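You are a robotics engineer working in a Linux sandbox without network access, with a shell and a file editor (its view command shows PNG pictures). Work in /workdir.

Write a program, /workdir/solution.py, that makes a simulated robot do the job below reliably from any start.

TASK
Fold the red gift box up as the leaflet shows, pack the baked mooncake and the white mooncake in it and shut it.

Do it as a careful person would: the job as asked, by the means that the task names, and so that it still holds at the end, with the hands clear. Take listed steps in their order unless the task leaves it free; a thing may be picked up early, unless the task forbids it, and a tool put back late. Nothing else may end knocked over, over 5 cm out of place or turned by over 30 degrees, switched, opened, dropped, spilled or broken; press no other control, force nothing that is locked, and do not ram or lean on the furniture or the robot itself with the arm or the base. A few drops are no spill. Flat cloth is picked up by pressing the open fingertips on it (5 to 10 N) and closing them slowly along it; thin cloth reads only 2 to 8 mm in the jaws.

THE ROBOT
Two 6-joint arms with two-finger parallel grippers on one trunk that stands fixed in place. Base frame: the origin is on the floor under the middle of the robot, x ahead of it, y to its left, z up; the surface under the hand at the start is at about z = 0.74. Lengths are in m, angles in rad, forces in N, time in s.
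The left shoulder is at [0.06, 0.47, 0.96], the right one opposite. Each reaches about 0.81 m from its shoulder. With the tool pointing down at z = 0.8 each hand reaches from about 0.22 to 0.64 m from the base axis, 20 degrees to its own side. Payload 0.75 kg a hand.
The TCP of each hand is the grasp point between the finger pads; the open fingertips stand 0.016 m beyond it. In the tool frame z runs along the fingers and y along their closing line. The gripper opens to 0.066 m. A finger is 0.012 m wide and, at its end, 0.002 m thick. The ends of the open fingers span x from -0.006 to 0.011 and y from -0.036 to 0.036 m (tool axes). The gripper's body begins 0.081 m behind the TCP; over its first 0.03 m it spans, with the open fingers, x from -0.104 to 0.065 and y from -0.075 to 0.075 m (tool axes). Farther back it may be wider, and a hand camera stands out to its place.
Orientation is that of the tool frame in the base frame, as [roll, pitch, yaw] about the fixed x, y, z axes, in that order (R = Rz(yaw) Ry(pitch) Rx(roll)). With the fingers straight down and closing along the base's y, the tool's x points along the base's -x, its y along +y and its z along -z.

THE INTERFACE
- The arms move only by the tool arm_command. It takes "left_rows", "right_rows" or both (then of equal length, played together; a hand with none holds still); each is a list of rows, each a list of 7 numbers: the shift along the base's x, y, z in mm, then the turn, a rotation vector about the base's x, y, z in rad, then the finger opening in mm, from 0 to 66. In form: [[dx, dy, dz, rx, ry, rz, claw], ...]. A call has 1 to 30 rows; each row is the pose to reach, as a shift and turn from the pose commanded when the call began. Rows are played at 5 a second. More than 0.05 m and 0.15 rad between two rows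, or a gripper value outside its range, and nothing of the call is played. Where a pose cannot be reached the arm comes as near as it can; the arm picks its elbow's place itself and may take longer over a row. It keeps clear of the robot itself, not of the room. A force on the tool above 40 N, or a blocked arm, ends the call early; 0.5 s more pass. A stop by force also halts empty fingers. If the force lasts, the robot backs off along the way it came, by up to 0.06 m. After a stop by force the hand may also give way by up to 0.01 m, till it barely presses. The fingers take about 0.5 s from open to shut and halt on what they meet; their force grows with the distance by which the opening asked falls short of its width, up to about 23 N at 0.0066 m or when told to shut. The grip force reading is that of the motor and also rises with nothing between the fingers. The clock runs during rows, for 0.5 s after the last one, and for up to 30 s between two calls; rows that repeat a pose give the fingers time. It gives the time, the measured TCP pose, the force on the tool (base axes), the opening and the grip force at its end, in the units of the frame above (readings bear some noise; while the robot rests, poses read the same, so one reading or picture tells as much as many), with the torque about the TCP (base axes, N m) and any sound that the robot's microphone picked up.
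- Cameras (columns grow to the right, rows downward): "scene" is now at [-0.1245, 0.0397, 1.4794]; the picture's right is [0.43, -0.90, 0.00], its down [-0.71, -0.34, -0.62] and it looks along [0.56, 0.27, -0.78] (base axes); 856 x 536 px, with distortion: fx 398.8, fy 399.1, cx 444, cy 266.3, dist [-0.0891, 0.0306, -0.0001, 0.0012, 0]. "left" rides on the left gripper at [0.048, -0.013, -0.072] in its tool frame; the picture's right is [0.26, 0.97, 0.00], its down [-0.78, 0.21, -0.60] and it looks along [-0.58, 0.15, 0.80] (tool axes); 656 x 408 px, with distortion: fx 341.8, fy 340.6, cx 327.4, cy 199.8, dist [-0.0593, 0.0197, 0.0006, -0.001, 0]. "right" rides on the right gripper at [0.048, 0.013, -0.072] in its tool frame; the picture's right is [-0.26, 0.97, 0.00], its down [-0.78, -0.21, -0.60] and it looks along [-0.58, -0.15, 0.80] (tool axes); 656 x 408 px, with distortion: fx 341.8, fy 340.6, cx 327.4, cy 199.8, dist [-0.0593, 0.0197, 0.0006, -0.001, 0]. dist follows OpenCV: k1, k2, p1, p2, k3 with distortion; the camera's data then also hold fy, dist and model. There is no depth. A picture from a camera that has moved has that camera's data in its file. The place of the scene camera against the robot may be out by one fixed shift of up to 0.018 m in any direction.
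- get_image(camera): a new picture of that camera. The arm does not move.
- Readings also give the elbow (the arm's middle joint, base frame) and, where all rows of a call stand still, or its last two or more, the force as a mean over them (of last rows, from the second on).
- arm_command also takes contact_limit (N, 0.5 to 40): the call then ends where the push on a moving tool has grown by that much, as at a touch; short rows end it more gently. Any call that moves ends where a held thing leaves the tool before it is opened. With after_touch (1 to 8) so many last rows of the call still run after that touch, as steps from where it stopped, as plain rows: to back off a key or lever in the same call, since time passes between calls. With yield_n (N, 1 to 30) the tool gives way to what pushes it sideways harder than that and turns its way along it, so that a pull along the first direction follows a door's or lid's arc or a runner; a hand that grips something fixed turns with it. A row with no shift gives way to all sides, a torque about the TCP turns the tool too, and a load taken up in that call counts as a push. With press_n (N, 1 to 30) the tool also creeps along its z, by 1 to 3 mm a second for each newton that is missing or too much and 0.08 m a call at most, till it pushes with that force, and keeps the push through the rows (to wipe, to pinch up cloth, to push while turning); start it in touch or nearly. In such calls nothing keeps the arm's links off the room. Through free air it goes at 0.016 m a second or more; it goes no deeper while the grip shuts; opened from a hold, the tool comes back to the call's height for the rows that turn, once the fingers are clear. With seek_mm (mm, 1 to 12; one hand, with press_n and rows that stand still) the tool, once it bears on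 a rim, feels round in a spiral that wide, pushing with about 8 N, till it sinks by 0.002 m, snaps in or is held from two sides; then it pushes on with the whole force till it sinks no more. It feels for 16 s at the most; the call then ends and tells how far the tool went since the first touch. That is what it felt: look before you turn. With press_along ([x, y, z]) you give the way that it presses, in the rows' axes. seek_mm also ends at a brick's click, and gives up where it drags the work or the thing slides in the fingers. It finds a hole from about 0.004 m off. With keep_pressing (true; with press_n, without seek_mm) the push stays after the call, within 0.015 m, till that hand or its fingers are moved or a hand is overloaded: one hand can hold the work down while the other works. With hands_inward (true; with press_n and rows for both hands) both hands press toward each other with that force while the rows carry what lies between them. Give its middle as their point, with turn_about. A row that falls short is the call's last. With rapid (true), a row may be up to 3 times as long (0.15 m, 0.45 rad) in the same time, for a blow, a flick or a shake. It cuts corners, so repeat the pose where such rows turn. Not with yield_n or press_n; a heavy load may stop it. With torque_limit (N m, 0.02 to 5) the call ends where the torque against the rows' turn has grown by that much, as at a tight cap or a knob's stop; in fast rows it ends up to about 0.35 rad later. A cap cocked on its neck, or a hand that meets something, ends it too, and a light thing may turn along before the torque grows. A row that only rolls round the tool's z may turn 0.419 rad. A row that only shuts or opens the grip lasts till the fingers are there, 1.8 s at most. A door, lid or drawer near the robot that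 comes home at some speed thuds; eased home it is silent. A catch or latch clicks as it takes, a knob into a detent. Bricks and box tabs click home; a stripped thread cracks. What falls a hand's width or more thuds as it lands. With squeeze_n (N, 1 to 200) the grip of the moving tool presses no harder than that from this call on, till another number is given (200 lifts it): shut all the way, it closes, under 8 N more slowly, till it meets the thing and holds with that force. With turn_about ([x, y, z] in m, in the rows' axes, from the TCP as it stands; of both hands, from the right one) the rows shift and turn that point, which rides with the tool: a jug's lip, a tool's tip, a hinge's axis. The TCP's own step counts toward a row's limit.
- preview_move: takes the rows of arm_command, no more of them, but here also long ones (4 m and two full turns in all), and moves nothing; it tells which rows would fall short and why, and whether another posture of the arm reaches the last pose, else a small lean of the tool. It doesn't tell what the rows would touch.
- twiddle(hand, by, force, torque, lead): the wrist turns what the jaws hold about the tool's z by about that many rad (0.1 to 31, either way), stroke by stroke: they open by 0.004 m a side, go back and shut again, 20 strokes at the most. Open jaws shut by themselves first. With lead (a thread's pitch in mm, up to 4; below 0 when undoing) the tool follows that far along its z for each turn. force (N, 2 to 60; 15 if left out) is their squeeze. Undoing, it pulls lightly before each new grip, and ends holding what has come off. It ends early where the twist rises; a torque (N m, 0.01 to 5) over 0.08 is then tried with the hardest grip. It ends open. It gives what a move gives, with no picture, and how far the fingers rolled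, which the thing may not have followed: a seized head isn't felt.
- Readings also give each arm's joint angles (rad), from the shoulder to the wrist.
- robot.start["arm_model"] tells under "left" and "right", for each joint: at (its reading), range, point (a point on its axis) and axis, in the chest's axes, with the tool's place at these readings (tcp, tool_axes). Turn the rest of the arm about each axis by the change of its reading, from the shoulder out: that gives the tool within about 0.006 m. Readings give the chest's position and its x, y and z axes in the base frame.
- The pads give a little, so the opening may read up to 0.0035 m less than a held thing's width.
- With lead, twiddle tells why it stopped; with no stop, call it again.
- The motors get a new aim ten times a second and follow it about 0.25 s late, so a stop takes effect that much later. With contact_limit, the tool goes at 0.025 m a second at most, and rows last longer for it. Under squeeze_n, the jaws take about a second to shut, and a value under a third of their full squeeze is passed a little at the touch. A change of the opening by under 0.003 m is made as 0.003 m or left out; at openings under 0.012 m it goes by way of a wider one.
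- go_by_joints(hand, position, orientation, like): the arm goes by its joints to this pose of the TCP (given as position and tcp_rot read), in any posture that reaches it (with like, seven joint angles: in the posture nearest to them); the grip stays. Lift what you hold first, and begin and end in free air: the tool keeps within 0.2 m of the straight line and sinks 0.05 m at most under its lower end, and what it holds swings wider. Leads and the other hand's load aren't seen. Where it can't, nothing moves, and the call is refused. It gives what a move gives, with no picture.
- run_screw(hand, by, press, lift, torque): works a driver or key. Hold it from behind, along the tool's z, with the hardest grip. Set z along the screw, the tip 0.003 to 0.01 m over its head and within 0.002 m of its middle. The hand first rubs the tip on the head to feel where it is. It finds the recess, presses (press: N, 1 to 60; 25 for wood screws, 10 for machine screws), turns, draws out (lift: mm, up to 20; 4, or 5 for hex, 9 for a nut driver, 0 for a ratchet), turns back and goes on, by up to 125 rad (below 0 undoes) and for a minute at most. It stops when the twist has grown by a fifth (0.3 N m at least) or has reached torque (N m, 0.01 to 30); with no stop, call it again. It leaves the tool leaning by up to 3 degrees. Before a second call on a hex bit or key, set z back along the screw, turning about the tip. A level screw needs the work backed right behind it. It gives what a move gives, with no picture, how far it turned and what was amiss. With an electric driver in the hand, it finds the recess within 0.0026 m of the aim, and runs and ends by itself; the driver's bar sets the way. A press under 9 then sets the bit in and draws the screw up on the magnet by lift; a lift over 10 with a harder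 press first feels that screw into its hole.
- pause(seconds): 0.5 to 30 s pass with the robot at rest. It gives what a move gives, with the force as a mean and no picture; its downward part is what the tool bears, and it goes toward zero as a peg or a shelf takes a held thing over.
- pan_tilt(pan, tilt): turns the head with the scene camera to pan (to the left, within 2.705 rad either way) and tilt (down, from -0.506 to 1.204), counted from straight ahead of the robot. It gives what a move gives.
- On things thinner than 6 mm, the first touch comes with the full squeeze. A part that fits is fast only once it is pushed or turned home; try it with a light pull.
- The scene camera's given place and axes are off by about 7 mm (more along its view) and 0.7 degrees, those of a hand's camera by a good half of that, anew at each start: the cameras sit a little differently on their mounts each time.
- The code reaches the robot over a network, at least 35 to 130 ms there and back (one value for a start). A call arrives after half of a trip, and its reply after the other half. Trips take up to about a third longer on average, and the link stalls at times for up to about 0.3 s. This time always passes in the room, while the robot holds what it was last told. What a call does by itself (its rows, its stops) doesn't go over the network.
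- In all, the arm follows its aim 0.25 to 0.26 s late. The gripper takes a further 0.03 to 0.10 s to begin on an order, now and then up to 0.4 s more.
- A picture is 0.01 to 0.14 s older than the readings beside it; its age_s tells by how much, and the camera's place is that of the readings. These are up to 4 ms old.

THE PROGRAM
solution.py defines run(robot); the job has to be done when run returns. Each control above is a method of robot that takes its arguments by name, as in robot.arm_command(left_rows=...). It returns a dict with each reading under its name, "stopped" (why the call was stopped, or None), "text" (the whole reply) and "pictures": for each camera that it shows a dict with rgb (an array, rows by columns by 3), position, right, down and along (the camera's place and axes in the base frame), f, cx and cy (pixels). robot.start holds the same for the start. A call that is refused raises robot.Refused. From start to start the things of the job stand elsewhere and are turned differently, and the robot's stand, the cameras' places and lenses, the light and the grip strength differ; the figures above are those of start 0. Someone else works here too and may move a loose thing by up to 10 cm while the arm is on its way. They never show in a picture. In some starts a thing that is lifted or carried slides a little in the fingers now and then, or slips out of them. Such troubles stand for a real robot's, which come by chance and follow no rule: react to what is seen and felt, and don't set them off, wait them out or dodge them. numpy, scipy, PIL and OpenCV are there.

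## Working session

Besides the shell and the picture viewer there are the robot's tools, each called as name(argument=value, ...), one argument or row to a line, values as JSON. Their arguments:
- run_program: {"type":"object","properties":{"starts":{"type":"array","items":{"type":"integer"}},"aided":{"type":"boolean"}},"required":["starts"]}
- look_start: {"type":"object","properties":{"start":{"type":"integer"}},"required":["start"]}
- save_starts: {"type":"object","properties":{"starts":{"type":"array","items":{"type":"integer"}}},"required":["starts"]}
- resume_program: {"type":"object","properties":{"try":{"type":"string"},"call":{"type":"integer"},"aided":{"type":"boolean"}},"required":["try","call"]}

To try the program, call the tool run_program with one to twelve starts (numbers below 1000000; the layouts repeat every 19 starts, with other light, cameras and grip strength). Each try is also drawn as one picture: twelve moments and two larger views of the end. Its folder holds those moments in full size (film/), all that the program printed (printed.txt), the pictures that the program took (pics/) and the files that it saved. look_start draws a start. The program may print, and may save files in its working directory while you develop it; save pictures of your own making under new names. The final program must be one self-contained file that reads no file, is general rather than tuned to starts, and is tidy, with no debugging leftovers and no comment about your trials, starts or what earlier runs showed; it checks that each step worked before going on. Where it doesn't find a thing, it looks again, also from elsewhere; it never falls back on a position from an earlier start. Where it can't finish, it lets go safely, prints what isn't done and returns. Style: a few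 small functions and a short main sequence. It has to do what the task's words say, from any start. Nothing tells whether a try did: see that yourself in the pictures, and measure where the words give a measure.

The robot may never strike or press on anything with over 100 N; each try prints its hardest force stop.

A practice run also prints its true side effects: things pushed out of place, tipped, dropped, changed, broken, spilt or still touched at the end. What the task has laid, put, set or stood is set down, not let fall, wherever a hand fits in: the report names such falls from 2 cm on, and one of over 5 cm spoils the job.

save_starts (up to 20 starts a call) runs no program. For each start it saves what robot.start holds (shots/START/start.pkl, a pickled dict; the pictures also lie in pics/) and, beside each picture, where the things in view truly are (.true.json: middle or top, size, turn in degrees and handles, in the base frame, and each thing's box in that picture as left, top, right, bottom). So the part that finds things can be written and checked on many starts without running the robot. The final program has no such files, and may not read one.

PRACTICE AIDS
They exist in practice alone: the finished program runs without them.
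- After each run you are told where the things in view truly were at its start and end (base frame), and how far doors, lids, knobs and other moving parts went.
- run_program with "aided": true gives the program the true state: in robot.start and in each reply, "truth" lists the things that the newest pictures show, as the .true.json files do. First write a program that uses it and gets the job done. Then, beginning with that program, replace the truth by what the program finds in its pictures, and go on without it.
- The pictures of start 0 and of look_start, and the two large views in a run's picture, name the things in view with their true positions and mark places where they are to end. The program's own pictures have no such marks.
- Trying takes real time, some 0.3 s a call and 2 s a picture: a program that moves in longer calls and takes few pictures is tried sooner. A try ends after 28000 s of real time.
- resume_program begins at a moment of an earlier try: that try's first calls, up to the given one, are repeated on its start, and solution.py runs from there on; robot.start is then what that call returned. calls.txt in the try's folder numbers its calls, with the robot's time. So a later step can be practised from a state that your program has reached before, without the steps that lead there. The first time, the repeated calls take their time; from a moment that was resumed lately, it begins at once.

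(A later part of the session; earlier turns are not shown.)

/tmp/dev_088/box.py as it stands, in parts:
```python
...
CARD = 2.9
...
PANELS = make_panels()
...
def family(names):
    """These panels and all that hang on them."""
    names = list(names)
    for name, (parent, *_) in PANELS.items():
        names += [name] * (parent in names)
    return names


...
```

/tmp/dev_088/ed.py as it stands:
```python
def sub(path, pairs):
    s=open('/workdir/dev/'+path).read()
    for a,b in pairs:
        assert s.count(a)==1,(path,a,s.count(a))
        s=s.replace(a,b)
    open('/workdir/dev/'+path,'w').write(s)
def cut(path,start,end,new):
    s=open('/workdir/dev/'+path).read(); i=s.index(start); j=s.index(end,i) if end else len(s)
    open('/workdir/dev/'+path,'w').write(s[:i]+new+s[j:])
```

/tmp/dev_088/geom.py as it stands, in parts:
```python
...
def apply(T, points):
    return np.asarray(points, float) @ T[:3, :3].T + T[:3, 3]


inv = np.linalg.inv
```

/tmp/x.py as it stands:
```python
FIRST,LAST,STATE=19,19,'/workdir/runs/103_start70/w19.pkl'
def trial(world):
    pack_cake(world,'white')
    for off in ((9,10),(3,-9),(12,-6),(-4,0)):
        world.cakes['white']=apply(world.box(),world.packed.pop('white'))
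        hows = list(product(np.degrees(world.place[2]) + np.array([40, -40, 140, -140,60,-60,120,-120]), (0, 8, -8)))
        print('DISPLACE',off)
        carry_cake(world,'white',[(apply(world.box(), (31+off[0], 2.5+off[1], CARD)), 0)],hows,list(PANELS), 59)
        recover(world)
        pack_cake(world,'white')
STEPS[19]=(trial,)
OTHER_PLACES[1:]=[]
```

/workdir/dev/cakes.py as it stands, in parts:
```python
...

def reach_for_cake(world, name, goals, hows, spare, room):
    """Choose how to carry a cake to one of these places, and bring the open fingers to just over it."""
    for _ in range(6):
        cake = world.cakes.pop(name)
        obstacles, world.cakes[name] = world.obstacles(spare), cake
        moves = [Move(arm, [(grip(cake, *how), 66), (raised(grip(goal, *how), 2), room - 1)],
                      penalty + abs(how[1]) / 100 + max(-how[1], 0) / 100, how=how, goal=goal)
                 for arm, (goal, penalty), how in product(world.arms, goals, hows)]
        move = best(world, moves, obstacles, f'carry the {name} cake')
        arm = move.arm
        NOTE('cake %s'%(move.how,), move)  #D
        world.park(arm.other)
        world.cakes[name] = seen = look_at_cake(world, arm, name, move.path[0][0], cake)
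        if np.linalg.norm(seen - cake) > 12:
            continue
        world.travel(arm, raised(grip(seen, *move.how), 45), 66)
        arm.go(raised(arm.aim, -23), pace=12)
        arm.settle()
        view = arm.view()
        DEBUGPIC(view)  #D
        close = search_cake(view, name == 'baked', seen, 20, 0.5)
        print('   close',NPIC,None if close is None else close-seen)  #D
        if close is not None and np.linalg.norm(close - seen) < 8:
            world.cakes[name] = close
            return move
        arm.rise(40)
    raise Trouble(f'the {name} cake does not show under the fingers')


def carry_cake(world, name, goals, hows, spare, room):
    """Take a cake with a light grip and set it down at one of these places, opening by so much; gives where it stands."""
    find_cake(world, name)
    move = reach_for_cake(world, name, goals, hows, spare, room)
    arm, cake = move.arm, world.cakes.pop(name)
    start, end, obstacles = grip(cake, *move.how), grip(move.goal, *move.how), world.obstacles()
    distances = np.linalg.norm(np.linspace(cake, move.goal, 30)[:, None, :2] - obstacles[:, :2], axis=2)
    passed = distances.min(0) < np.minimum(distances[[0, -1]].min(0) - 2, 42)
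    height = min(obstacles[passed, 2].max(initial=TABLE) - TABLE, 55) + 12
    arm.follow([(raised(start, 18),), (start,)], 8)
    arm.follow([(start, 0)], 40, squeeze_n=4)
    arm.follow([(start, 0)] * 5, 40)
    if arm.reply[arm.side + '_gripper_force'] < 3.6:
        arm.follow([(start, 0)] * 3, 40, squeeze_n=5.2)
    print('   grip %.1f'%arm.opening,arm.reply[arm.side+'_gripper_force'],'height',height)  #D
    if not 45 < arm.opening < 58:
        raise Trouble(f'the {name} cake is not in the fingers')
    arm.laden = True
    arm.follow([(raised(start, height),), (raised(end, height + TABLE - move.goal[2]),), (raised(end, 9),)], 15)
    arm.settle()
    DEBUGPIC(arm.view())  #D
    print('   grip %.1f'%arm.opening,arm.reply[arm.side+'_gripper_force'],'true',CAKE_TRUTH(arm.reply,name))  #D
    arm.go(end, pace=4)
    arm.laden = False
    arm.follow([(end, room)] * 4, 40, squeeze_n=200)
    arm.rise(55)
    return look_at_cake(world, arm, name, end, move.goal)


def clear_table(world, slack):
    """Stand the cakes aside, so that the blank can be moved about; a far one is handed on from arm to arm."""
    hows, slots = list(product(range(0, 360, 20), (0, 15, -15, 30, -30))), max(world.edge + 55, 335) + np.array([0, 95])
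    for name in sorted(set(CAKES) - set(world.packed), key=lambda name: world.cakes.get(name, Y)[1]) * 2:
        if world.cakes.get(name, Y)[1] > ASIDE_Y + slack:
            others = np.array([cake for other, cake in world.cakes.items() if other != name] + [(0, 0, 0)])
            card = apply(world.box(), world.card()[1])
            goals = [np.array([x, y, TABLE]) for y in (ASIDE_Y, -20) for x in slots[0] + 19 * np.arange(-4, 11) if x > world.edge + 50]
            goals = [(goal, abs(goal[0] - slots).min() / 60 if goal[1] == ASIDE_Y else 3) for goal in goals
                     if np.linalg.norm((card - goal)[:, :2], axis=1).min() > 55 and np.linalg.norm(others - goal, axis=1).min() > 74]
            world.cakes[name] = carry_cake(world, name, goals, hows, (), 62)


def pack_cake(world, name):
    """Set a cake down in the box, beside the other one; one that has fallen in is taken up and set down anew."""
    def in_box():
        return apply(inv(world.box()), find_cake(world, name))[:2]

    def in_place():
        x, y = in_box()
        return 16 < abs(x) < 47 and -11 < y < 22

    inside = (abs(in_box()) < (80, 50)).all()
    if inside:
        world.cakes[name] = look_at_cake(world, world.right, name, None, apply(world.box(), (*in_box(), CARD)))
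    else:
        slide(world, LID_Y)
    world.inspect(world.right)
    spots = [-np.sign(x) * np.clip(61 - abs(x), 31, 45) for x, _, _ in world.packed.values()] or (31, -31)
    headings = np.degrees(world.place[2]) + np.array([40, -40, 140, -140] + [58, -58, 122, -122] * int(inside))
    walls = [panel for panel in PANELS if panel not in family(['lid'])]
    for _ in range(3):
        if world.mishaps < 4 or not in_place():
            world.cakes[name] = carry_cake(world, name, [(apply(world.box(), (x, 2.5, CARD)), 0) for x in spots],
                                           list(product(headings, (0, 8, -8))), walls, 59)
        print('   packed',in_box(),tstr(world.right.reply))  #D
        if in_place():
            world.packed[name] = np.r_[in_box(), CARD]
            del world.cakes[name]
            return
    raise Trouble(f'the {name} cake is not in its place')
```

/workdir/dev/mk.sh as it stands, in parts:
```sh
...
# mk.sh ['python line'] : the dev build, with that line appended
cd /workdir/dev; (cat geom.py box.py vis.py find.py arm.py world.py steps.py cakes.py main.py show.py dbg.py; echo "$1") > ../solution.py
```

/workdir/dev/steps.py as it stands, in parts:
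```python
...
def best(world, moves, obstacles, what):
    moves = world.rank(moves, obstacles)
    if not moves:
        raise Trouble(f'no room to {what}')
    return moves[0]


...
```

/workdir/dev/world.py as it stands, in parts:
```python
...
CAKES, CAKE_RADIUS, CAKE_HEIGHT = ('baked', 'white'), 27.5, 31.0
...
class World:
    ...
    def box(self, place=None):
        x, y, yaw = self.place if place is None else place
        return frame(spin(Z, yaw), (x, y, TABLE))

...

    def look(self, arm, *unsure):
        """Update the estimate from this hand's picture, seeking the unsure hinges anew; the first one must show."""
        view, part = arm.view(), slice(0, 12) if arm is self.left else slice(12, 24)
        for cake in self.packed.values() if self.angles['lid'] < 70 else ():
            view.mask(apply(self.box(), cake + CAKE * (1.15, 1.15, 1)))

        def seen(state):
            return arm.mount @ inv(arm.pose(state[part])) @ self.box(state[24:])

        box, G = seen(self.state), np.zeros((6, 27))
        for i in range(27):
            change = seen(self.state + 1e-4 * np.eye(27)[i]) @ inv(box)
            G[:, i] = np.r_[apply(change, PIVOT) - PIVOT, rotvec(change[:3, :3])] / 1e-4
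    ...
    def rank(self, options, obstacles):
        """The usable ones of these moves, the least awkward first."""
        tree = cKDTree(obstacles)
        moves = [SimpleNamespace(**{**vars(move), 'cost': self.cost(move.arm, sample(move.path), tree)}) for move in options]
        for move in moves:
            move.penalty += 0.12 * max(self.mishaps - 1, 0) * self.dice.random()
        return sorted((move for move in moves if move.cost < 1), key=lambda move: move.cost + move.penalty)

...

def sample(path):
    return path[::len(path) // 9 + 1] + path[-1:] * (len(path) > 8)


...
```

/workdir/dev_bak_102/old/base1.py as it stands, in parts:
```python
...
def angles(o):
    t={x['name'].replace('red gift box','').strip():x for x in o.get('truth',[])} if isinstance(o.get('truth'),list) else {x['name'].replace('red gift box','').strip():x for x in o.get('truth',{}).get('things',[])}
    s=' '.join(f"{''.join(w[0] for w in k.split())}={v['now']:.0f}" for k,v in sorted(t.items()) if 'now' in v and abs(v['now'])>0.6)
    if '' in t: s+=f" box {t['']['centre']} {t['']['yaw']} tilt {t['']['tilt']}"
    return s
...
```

View /tmp/a.png

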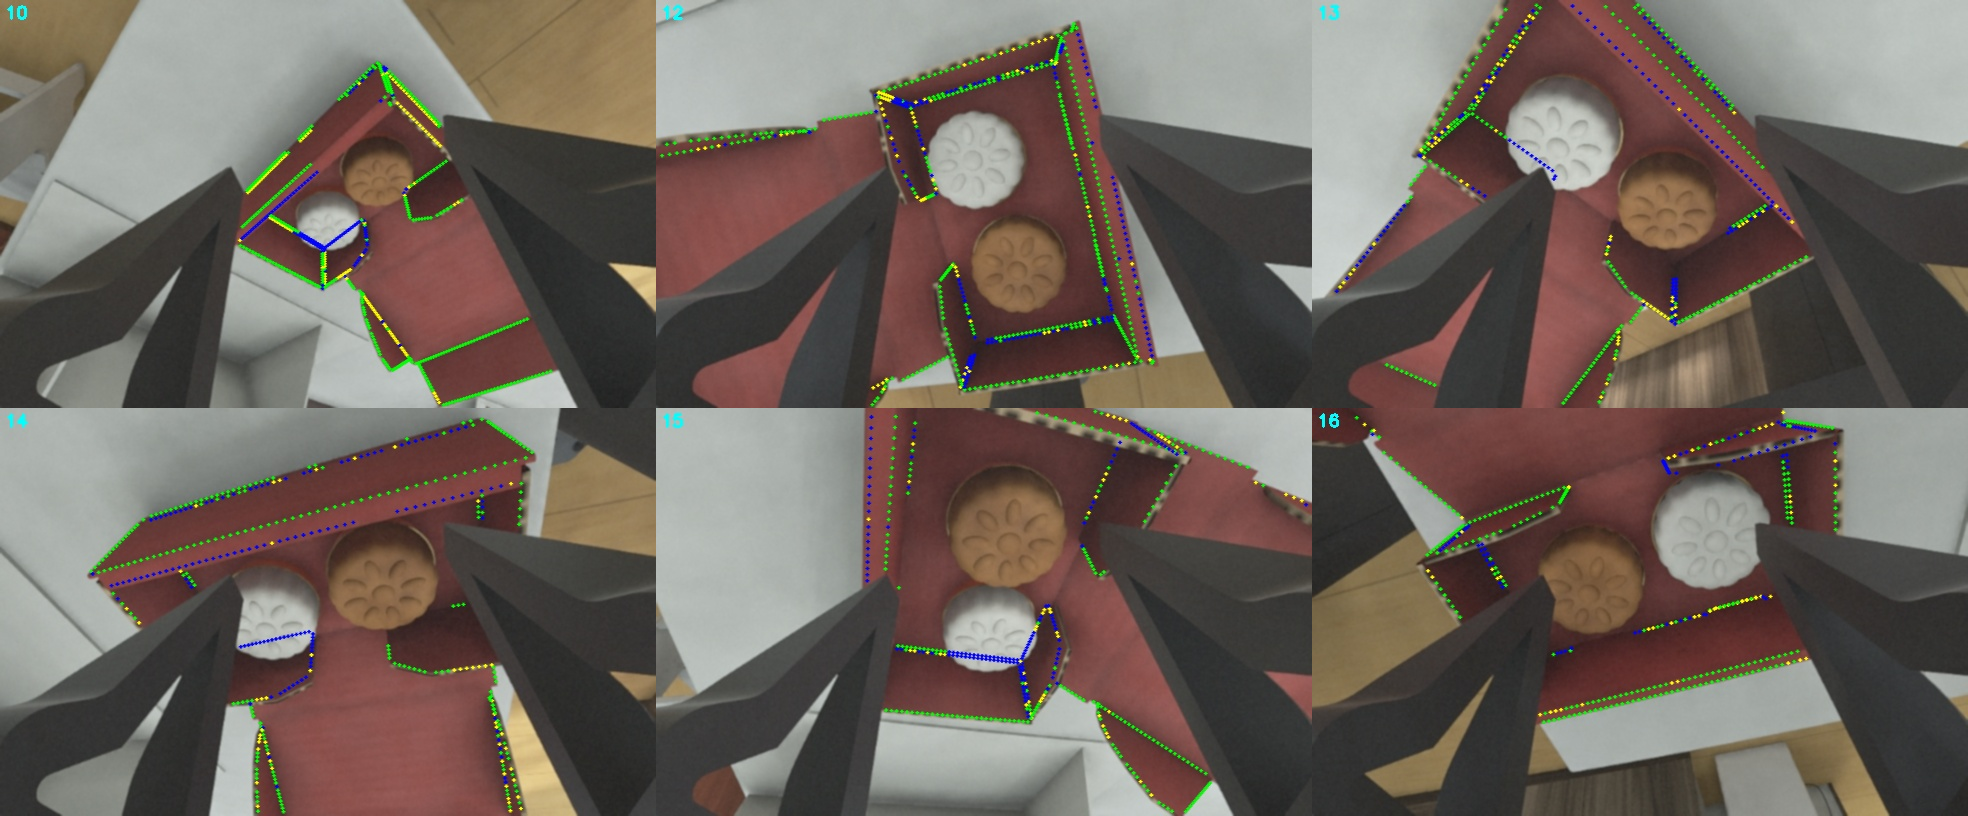

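```bash
cd /workdir/dev; python3 - <<'E'
from ed import sub,cut
sub('world.py',[
("""        for cake in self.packed.values() if self.angles['lid'] < 70 else ():
""","""        for cake in self.contents() if self.locked and self.angles['lid'] < 70 else ():
"""),
("""    def look(self, arm, *unsure):
""","""    def contents(self):
        \"\"\"Where in the box's frame it holds a cake, or may hold a missing one.\"\"\"
        cakes = [*self.packed.values(), *(apply(inv(self.box()), cake) for cake in self.cakes.values())]
        return [cake for cake in cakes if within_walls(cake)] + [(x, 0, CARD) for x in (-45, 0, 45) if len(cakes) < len(CAKES)]

    def look(self, arm, *unsure):
"""),
("""def sample(path):
""","""def within_walls(point):
    return abs(point[0]) < 80 and abs(point[1]) < 50


def sample(path):
""")])
sub('cakes.py',[
("""def reach_for_cake(world, name, goals, hows, spare, room):
    \"\"\"Choose how to carry a cake to one of these places, and bring the open fingers to just over it.\"\"\"
    for _ in range(6):
        cake = world.cakes.pop(name)
        obstacles, world.cakes[name] = world.obstacles(spare), cake
""","""def reach_for_cake(world, name, goals, hows, room):
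    \"\"\"Choose how to carry a cake to one of these places, and bring the open fingers to just over it.
    If there is no other way, they may brush the box's walls.\"\"\"
    for _ in range(6):
        cake = world.cakes.pop(name)
        obstacles, but_walls = world.obstacles(), world.obstacles([panel for panel in PANELS if panel not in family(['lid'])])
        world.cakes[name] = cake
"""),
("""        move = best(world, moves, obstacles, f'carry the {name} cake')
""","""        move = next(iter(world.rank(moves, obstacles)), None) or best(world, moves, but_walls, f'carry the {name} cake')
"""),
("def carry_cake(world, name, goals, hows, spare, room):","def carry_cake(world, name, goals, hows, room):"),
("reach_for_cake(world, name, goals, hows, spare, room)\n    arm","reach_for_cake(world, name, goals, hows, room)\n    arm"),
("carry_cake(world, name, goals, hows, (), 62)","carry_cake(world, name, goals, hows, 62)"),
("    inside = (abs(in_box()) < (80, 50)).all()\n","    inside = within_walls(in_box())\n"),
("""    walls = [panel for panel in PANELS if panel not in family(['lid'])]
""",""),
("list(product(headings, (0, 8, -8))), walls, 59)","list(product(headings, (0, 8, -8))), 59)"),
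])
E
sed -i 's/hows,list(PANELS), 59)/hows, 59)/' /tmp/x.py; ./mk.sh "$(cat /tmp/x.py)"
```

```text
(no output)
```

resume_program(
  try="103_start70",
  call=680,
  aided=true,
)

```text
start 70: the program ran to its end; ended at 1717 s after 263 calls; force stops 0; side effects: none; picture: runs/109_start70/film.png
truly, at the start (base frame, m): red gift box middle [0.569, 0.347, 0.741], turned 71.0 degrees; baked mooncake middle [0.463, 0.074, 0.755], turned -168.0 degrees; red gift box inside top [0.567, 0.348, 0.743], turned 71.0 degrees; white mooncake middle [0.389, -0.032, 0.755], turned 44.0 degrees; red gift box lid middle [0.428, 0.396, 0.741], turned to -0.0 degrees (shut 90.0, open 0.0); red gift box lid flap middle [0.364, 0.419, 0.741], turned to -0.0 degrees (shut 90.0, open 0.0); red gift box right lid wing middle [0.457, 0.486, 0.741], turned to 0.0 degrees (shut 90.0, open 0.0); red gift box back wall middle [0.496, 0.373, 0.741], turned to -0.0 degrees (shut 90.0, open 0.0); red gift box left lid wing middle [0.395, 0.308, 0.741], turned to 0.0 degrees (shut 90.0, open 0.0); red gift box right back ear middle [0.531, 0.474, 0.741], turned to 0.0 degrees (shut 90.0, open 0.0); red gift box left back ear middle [0.461, 0.271, 0.741], turned to 0.0 degrees (shut 90.0, open 0.0); red gift box right side middle [0.604, 0.449, 0.741], turned to -0.0 degrees (shut 90.0, open 0.0); red gift box left side middle [0.534, 0.246, 0.741], turned to -0.0 degrees (shut 90.0, open 0.0); red gift box front wall middle [0.642, 0.322, 0.741], turned to -0.0 degrees (shut 90.0, open 0.0); red gift box right front ear middle [0.677, 0.423, 0.741], turned to -0.0 degrees (shut 90.0, open 0.0); red gift box left front ear middle [0.607, 0.221, 0.741], turned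 to -0.0 degrees (shut 90.0, open 0.0)
truly, at the end (base frame, m): red gift box middle [0.411, -0.074, 0.741], turned -3.0 degrees; baked mooncake middle [0.379, -0.066, 0.758], turned -176.0 degrees; red gift box inside top [0.411, -0.072, 0.743], turned -3.0 degrees; white mooncake middle [0.439, -0.075, 0.758], turned 44.0 degrees; red gift box wall top middle [0.408, -0.122, 0.793], turned to 82.4 degrees (shut 90.0, open 0.0); red gift box front wall middle [0.408, -0.125, 0.767], turned to 89.5 degrees (shut 90.0, open 0.0); red gift box inner wall middle [0.409, -0.118, 0.768], turned to 96.7 degrees (shut 90.0, open 0.0); red gift box left side middle [0.33, -0.069, 0.767], turned to 90.5 degrees (shut 90.0, open 0.0); red gift box left back ear middle [0.361, -0.022, 0.767], turned to 89.3 degrees (shut 90.0, open 0.0); red gift box lid flap middle [0.42, 0.091, 0.853], turned to 49.2 degrees (shut 90.0, open 0.0); red gift box right side middle [0.492, -0.078, 0.767], turned to 90.2 degrees (shut 90.0, open 0.0); red gift box right back ear middle [0.466, -0.027, 0.767], turned to 86.4 degrees (shut 90.0, open 0.0); red gift box back wall middle [0.415, -0.002, 0.758], turned to 38.7 degrees (shut 90.0, open 0.0); red gift box left lid wing middle [0.341, 0.049, 0.818], turned to 92.9 degrees (shut 90.0, open 0.0); red gift box lid middle [0.418, 0.054, 0.803], turned to 0.2 degrees (shut 90.0, open 0.0); red gift box right lid wing middle [0.493, 0.041, 0.818], turned to 94.4 degrees (shut 90.0, open 0.0)
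truly, parts that move: red gift box lid turns from 90 (shut) to 0 (open) degrees: -0 at the start, -0 to 1 on the way, 0.2 at the end; red gift box lid flap turns from 90 (shut) to 0 (open) degrees: -0 at the start, -0 to 49.2 on the way, 49.2 at the end; red gift box right lid wing turns from 90 (shut) to 0 (open) degrees: 0 at the start, 0 to 94.5 on the way, 94.4 at the end; red gift box back wall turns from 90 (shut) to 0 (open) degrees: -0 at the start, -0 to 42.1 on the way, 38.7 at the end; red gift box left lid wing turns from 90 (shut) to 0 (open) degrees: 0 at the start, 0 to 93 on the way, 92.9 at the end; red gift box right back ear turns from 90 (shut) to 0 (open) degrees: 0 at the start, 0 to 91.7 on the way, 86.4 at the end; red gift box left back ear turns from 90 (shut) to 0 (open) degrees: 0 at the start, 0 to 89.3 on the way, 89.3 at the end; red gift box right side turns from 90 (shut) to 0 (open) degrees: -0 at the start, -0 to 90.3 on the way, 90.2 at the end
```

```bash
cd /workdir/runs; cut -c1-150 109_start70/log.txt | grep -v "^search\|^cake\|arrive\|close\|cake white" | head -70
```

```text
== 19 trial t=1407 cpu 1 wall 2
look 1 r n 196 share 0.71 mis 0.01 step [ 1.1 -1.  -0.9] [0.1 0.1 0. ] back=40 flap=46
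  plan cake (np.float64(-139.89164716723408), 0) | r cost 0.80 tilt 0 az -180 cam -50
   grip 51.7 3.5 height 64.95475686895031
   grip 51.7 3.4 true [440. -61. 769.]
   packed [31.5  3.4] back=42 flap=49 top=82 box [411. -64. 741.] 1 t0
DISPLACE (9, 10)
  plan cake (np.float64(120.1083528327659), -8) | r cost 0.50 tilt 8 az -150 cam -150
   grip 50.3 5.0 height 12.0
   grip 50.3 4.8 true [451. -51. 769.]
survey [  0.6 380.  -85.    0.1] {'white': array([446.7, -60. , 740. ])}
look 10 r n 432 share 0.72 mis 0.01 step [ 2.8 22.5 20.7] [ 0.1 -2.2  2.4] back=40 flap=45 lid=2
look 12 r n 376 share 0.62 mis 0.01 step [-0.1 -0.2 -0.7] [-0.  -0.1 -0.1] back=40 flap=45
  plan cake (np.float64(122.95704366283269), -8) | r cost 0.50 tilt 8 az -147 cam -147
   grip 50.3 5.1 height 12.0
   grip 50.3 4.7 true [444. -58. 768.]
   packed [33.4  4.4] back=41 flap=49 top=82 box [411. -64. 741.] 1 t0
DISPLACE (3, -9)
  plan cake (np.float64(-119.04295633716731), 0) | r cost 0.61 tilt 0 az -180 cam -29
   grip 51.3 3.6 height 12.0
   grip 51.3 3.9 true [443. -70. 765.]
survey [  0.7 380.  -95.    0.1] {'white': array([431.4, -72.5, 740. ])}
look 23 r n 360 share 0.65 mis 0.01 step [-0.5 -1.6 -1.1] [ 0.   0.  -0.4] back=38 flap=45
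  plan cake (np.float64(-141.1912229354452), 0) | r cost 0.93 tilt 0 az -180 cam -51
   grip 50.7 4.4 height 12.0
   grip 50.7 4.7 true [444. -69. 762.]
   packed [33.6  0.2] back=40 flap=49 top=82 box [411. -68. 741.] -1 t0
DISPLACE (12, -6)
  plan cake (np.float64(-121.1912229354452), 0) | r cost 0.58 tilt 0 az -180 cam -31
   grip 51.0 4.1 height 12.0
   grip 51.0 3.6 true [454. -74. 771.]
survey [  0.6 380.  -95.    0. ] {'white': array([440.3, -76.7, 740. ])}
look 32 r n 473 share 0.72 mis 0.02 step [ 7.2 22.6 19.8] [-0.  -3.7  4.2] back=38 flap=44
look 34 r n 315 share 0.60 mis 0.02 step [-0.6 -1.1 -1. ] [ 0.  -0.  -0.1] back=36 flap=44
  plan cake (np.float64(-124.63358075359952), 0) | r cost 0.57 tilt 0 az -180 cam -35
   grip 50.3 4.8 height 12.0
   grip 50.3 4.6 true [441. -75. 768.]
   packed [32.2  1.4] back=39 flap=49 top=82 box [411. -74. 741.] -3 t0
DISPLACE (-4, 0)
  plan cake (np.float64(-142.63358075359952), 0) | r cost 0.98 tilt 0 az -180 cam -53
   grip 50.8 4.3 height 12.0
   grip 50.8 4.3 true [434. -73. 766.]
survey [  0.6 380.  -95.   -0. ] {'white': array([424.9, -74.9, 740. ])}
look 43 r n 509 share 0.70 mis 0.01 step [-1.2 22.1 19.3] [-0.  -0.5  0.6] back=37 flap=45
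look 45 r n 361 share 0.61 mis 0.02 step [-1.3 -1.4 -0.8] [ 0.1 -0.  -0.2] back=36 flap=45
  plan cake (np.float64(-125.1950074770427), 8) | r cost 0.98 tilt 8 az 145 cam -35
   grip 50.7 4.0 height 12.0
   grip 50.7 4.2 true [440. -73. 770.]
   packed [29.9  1.5] back=39 flap=49 top=82 box [411. -74. 741.] -3 t0
== 20 shut_lid t=1712 cpu 34 wall 276
```

```bash
cd /workdir/dev; ls; wc -l *.py; cat mk.sh final.sh ff.sh; cat head.txt
```

```text
arm.py
box.py
cakes.py
callno.sh
dbg.py
ed.py
f1.sh
fake.py
ff.sh
final.sh
find.py
fitlag.py
geo.py
geom.py
head.txt
kin.py
land.py
land2.py
looks.py
main.py
mk.sh
mont.py
old
pics.py
plot.py
relook.py
show.py
steps.py
sum.sh
trueposes.json
util.py
vis.py
world.py
x2.py
   260 arm.py
   113 box.py
   147 cakes.py
    73 dbg.py
     9 ed.py
    58 fake.py
    76 find.py
    31 fitlag.py
    28 geo.py
    48 geom.py
    18 kin.py
    22 land.py
    22 land2.py
     8 looks.py
    88 main.py
    14 mont.py
     8 pics.py
    19 plot.py
    19 relook.py
    15 show.py
   767 steps.py
    16 util.py
   202 vis.py
   277 world.py
    15 x2.py
  2353 total
#!/bin/bash
# mk.sh ['python line'] : the dev build, with that line appended
cd /workdir/dev; (cat geom.py box.py vis.py find.py arm.py world.py steps.py cakes.py main.py show.py dbg.py; echo "$1") > ../solution.py
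#!/bin/bash
# the final build: no debugging lines
cd /workdir/dev; cat head.txt geom.py box.py vis.py find.py arm.py world.py steps.py cakes.py main.py | grep -v '#D$' > ../solution.py
#!/bin/bash
# offline runs, condensed
cd /tmp; for s in "$@"; do timeout 500 python3 -u /workdir/dev/fake.py $s > f$s.txt 2>&1 & done; wait; for s in "$@"; do echo "## $s"; grep -h "TROUBLE\|sim \|Error\|Not done\|plan  \|plan cake\|drag\|haul\|shove \[\|== " f$s.txt | grep -v "slide the\|plan shove" | sed 's/miss.*//; s/ cam [-0-9]*//g; s/ tilt [-0-9]* az [-0-9]*//g;s/ cost//g; s/lag.*\] \[/[/; s/ [a-z_]* [a-z+-]* *t=.*//; s/ [a-z_]* t=.*//; s/drag \[[^]]*\]/d/; s/shove \[[^]]*\]/s/; s/  */ /g' | awk '!/plan/ || /0\.[89]/' | cut -c1-100 | tr '\n' ';' ; echo; done
"""Fold the red gift box from its flat blank, pack both mooncakes in it and shut it."""
```

```bash
cd /workdir/dev; ./mk.sh; ./ff.sh 0 8; ./final.sh; cd /workdir; wc -l solution.py; python3 -c "import solution"; python3 -m pyflakes solution.py 2>&1 | head
```

```text
## 0
== 0;== 1;TROUBLE lay_out () the white cake is not in the fingers | ;TROUBLE lay_out () the baked cake is not in the fingers | ;TROUBLE lay_out () the white cake is not in the fingers | ;TROUBLE lay_out () the baked cake is not in the fingers | ;TROUBLE lay_out () the white cake is not in the fingers | ;TROUBLE lay_out () the baked cake is not in the fingers | ;Not done (the baked cake is not in the fingers): lay_out, lift_edge top, crease side+, crease side-,;sim 242.61000000000013 calls 129 pics 15 cpu 23.71721363067627;
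## 8
== 0;== 1;TROUBLE lay_out () the white cake is not in the fingers | ;TROUBLE lay_out () the white cake is not in the fingers | ;TROUBLE lay_out () the white cake is not in the fingers | ;TROUBLE lay_out () the white cake is not in the fingers | ;TROUBLE lay_out () the white cake is not in the fingers | ;TROUBLE lay_out () the white cake is not in the fingers | ;Not done (the white cake is not in the fingers): lay_out, lift_edge top, crease side+, crease side-,;sim 245.41000000000025 calls 142 pics 14 cpu 17.007912635803223;
1915 solution.py
python3.13: No module named pyflakes
```

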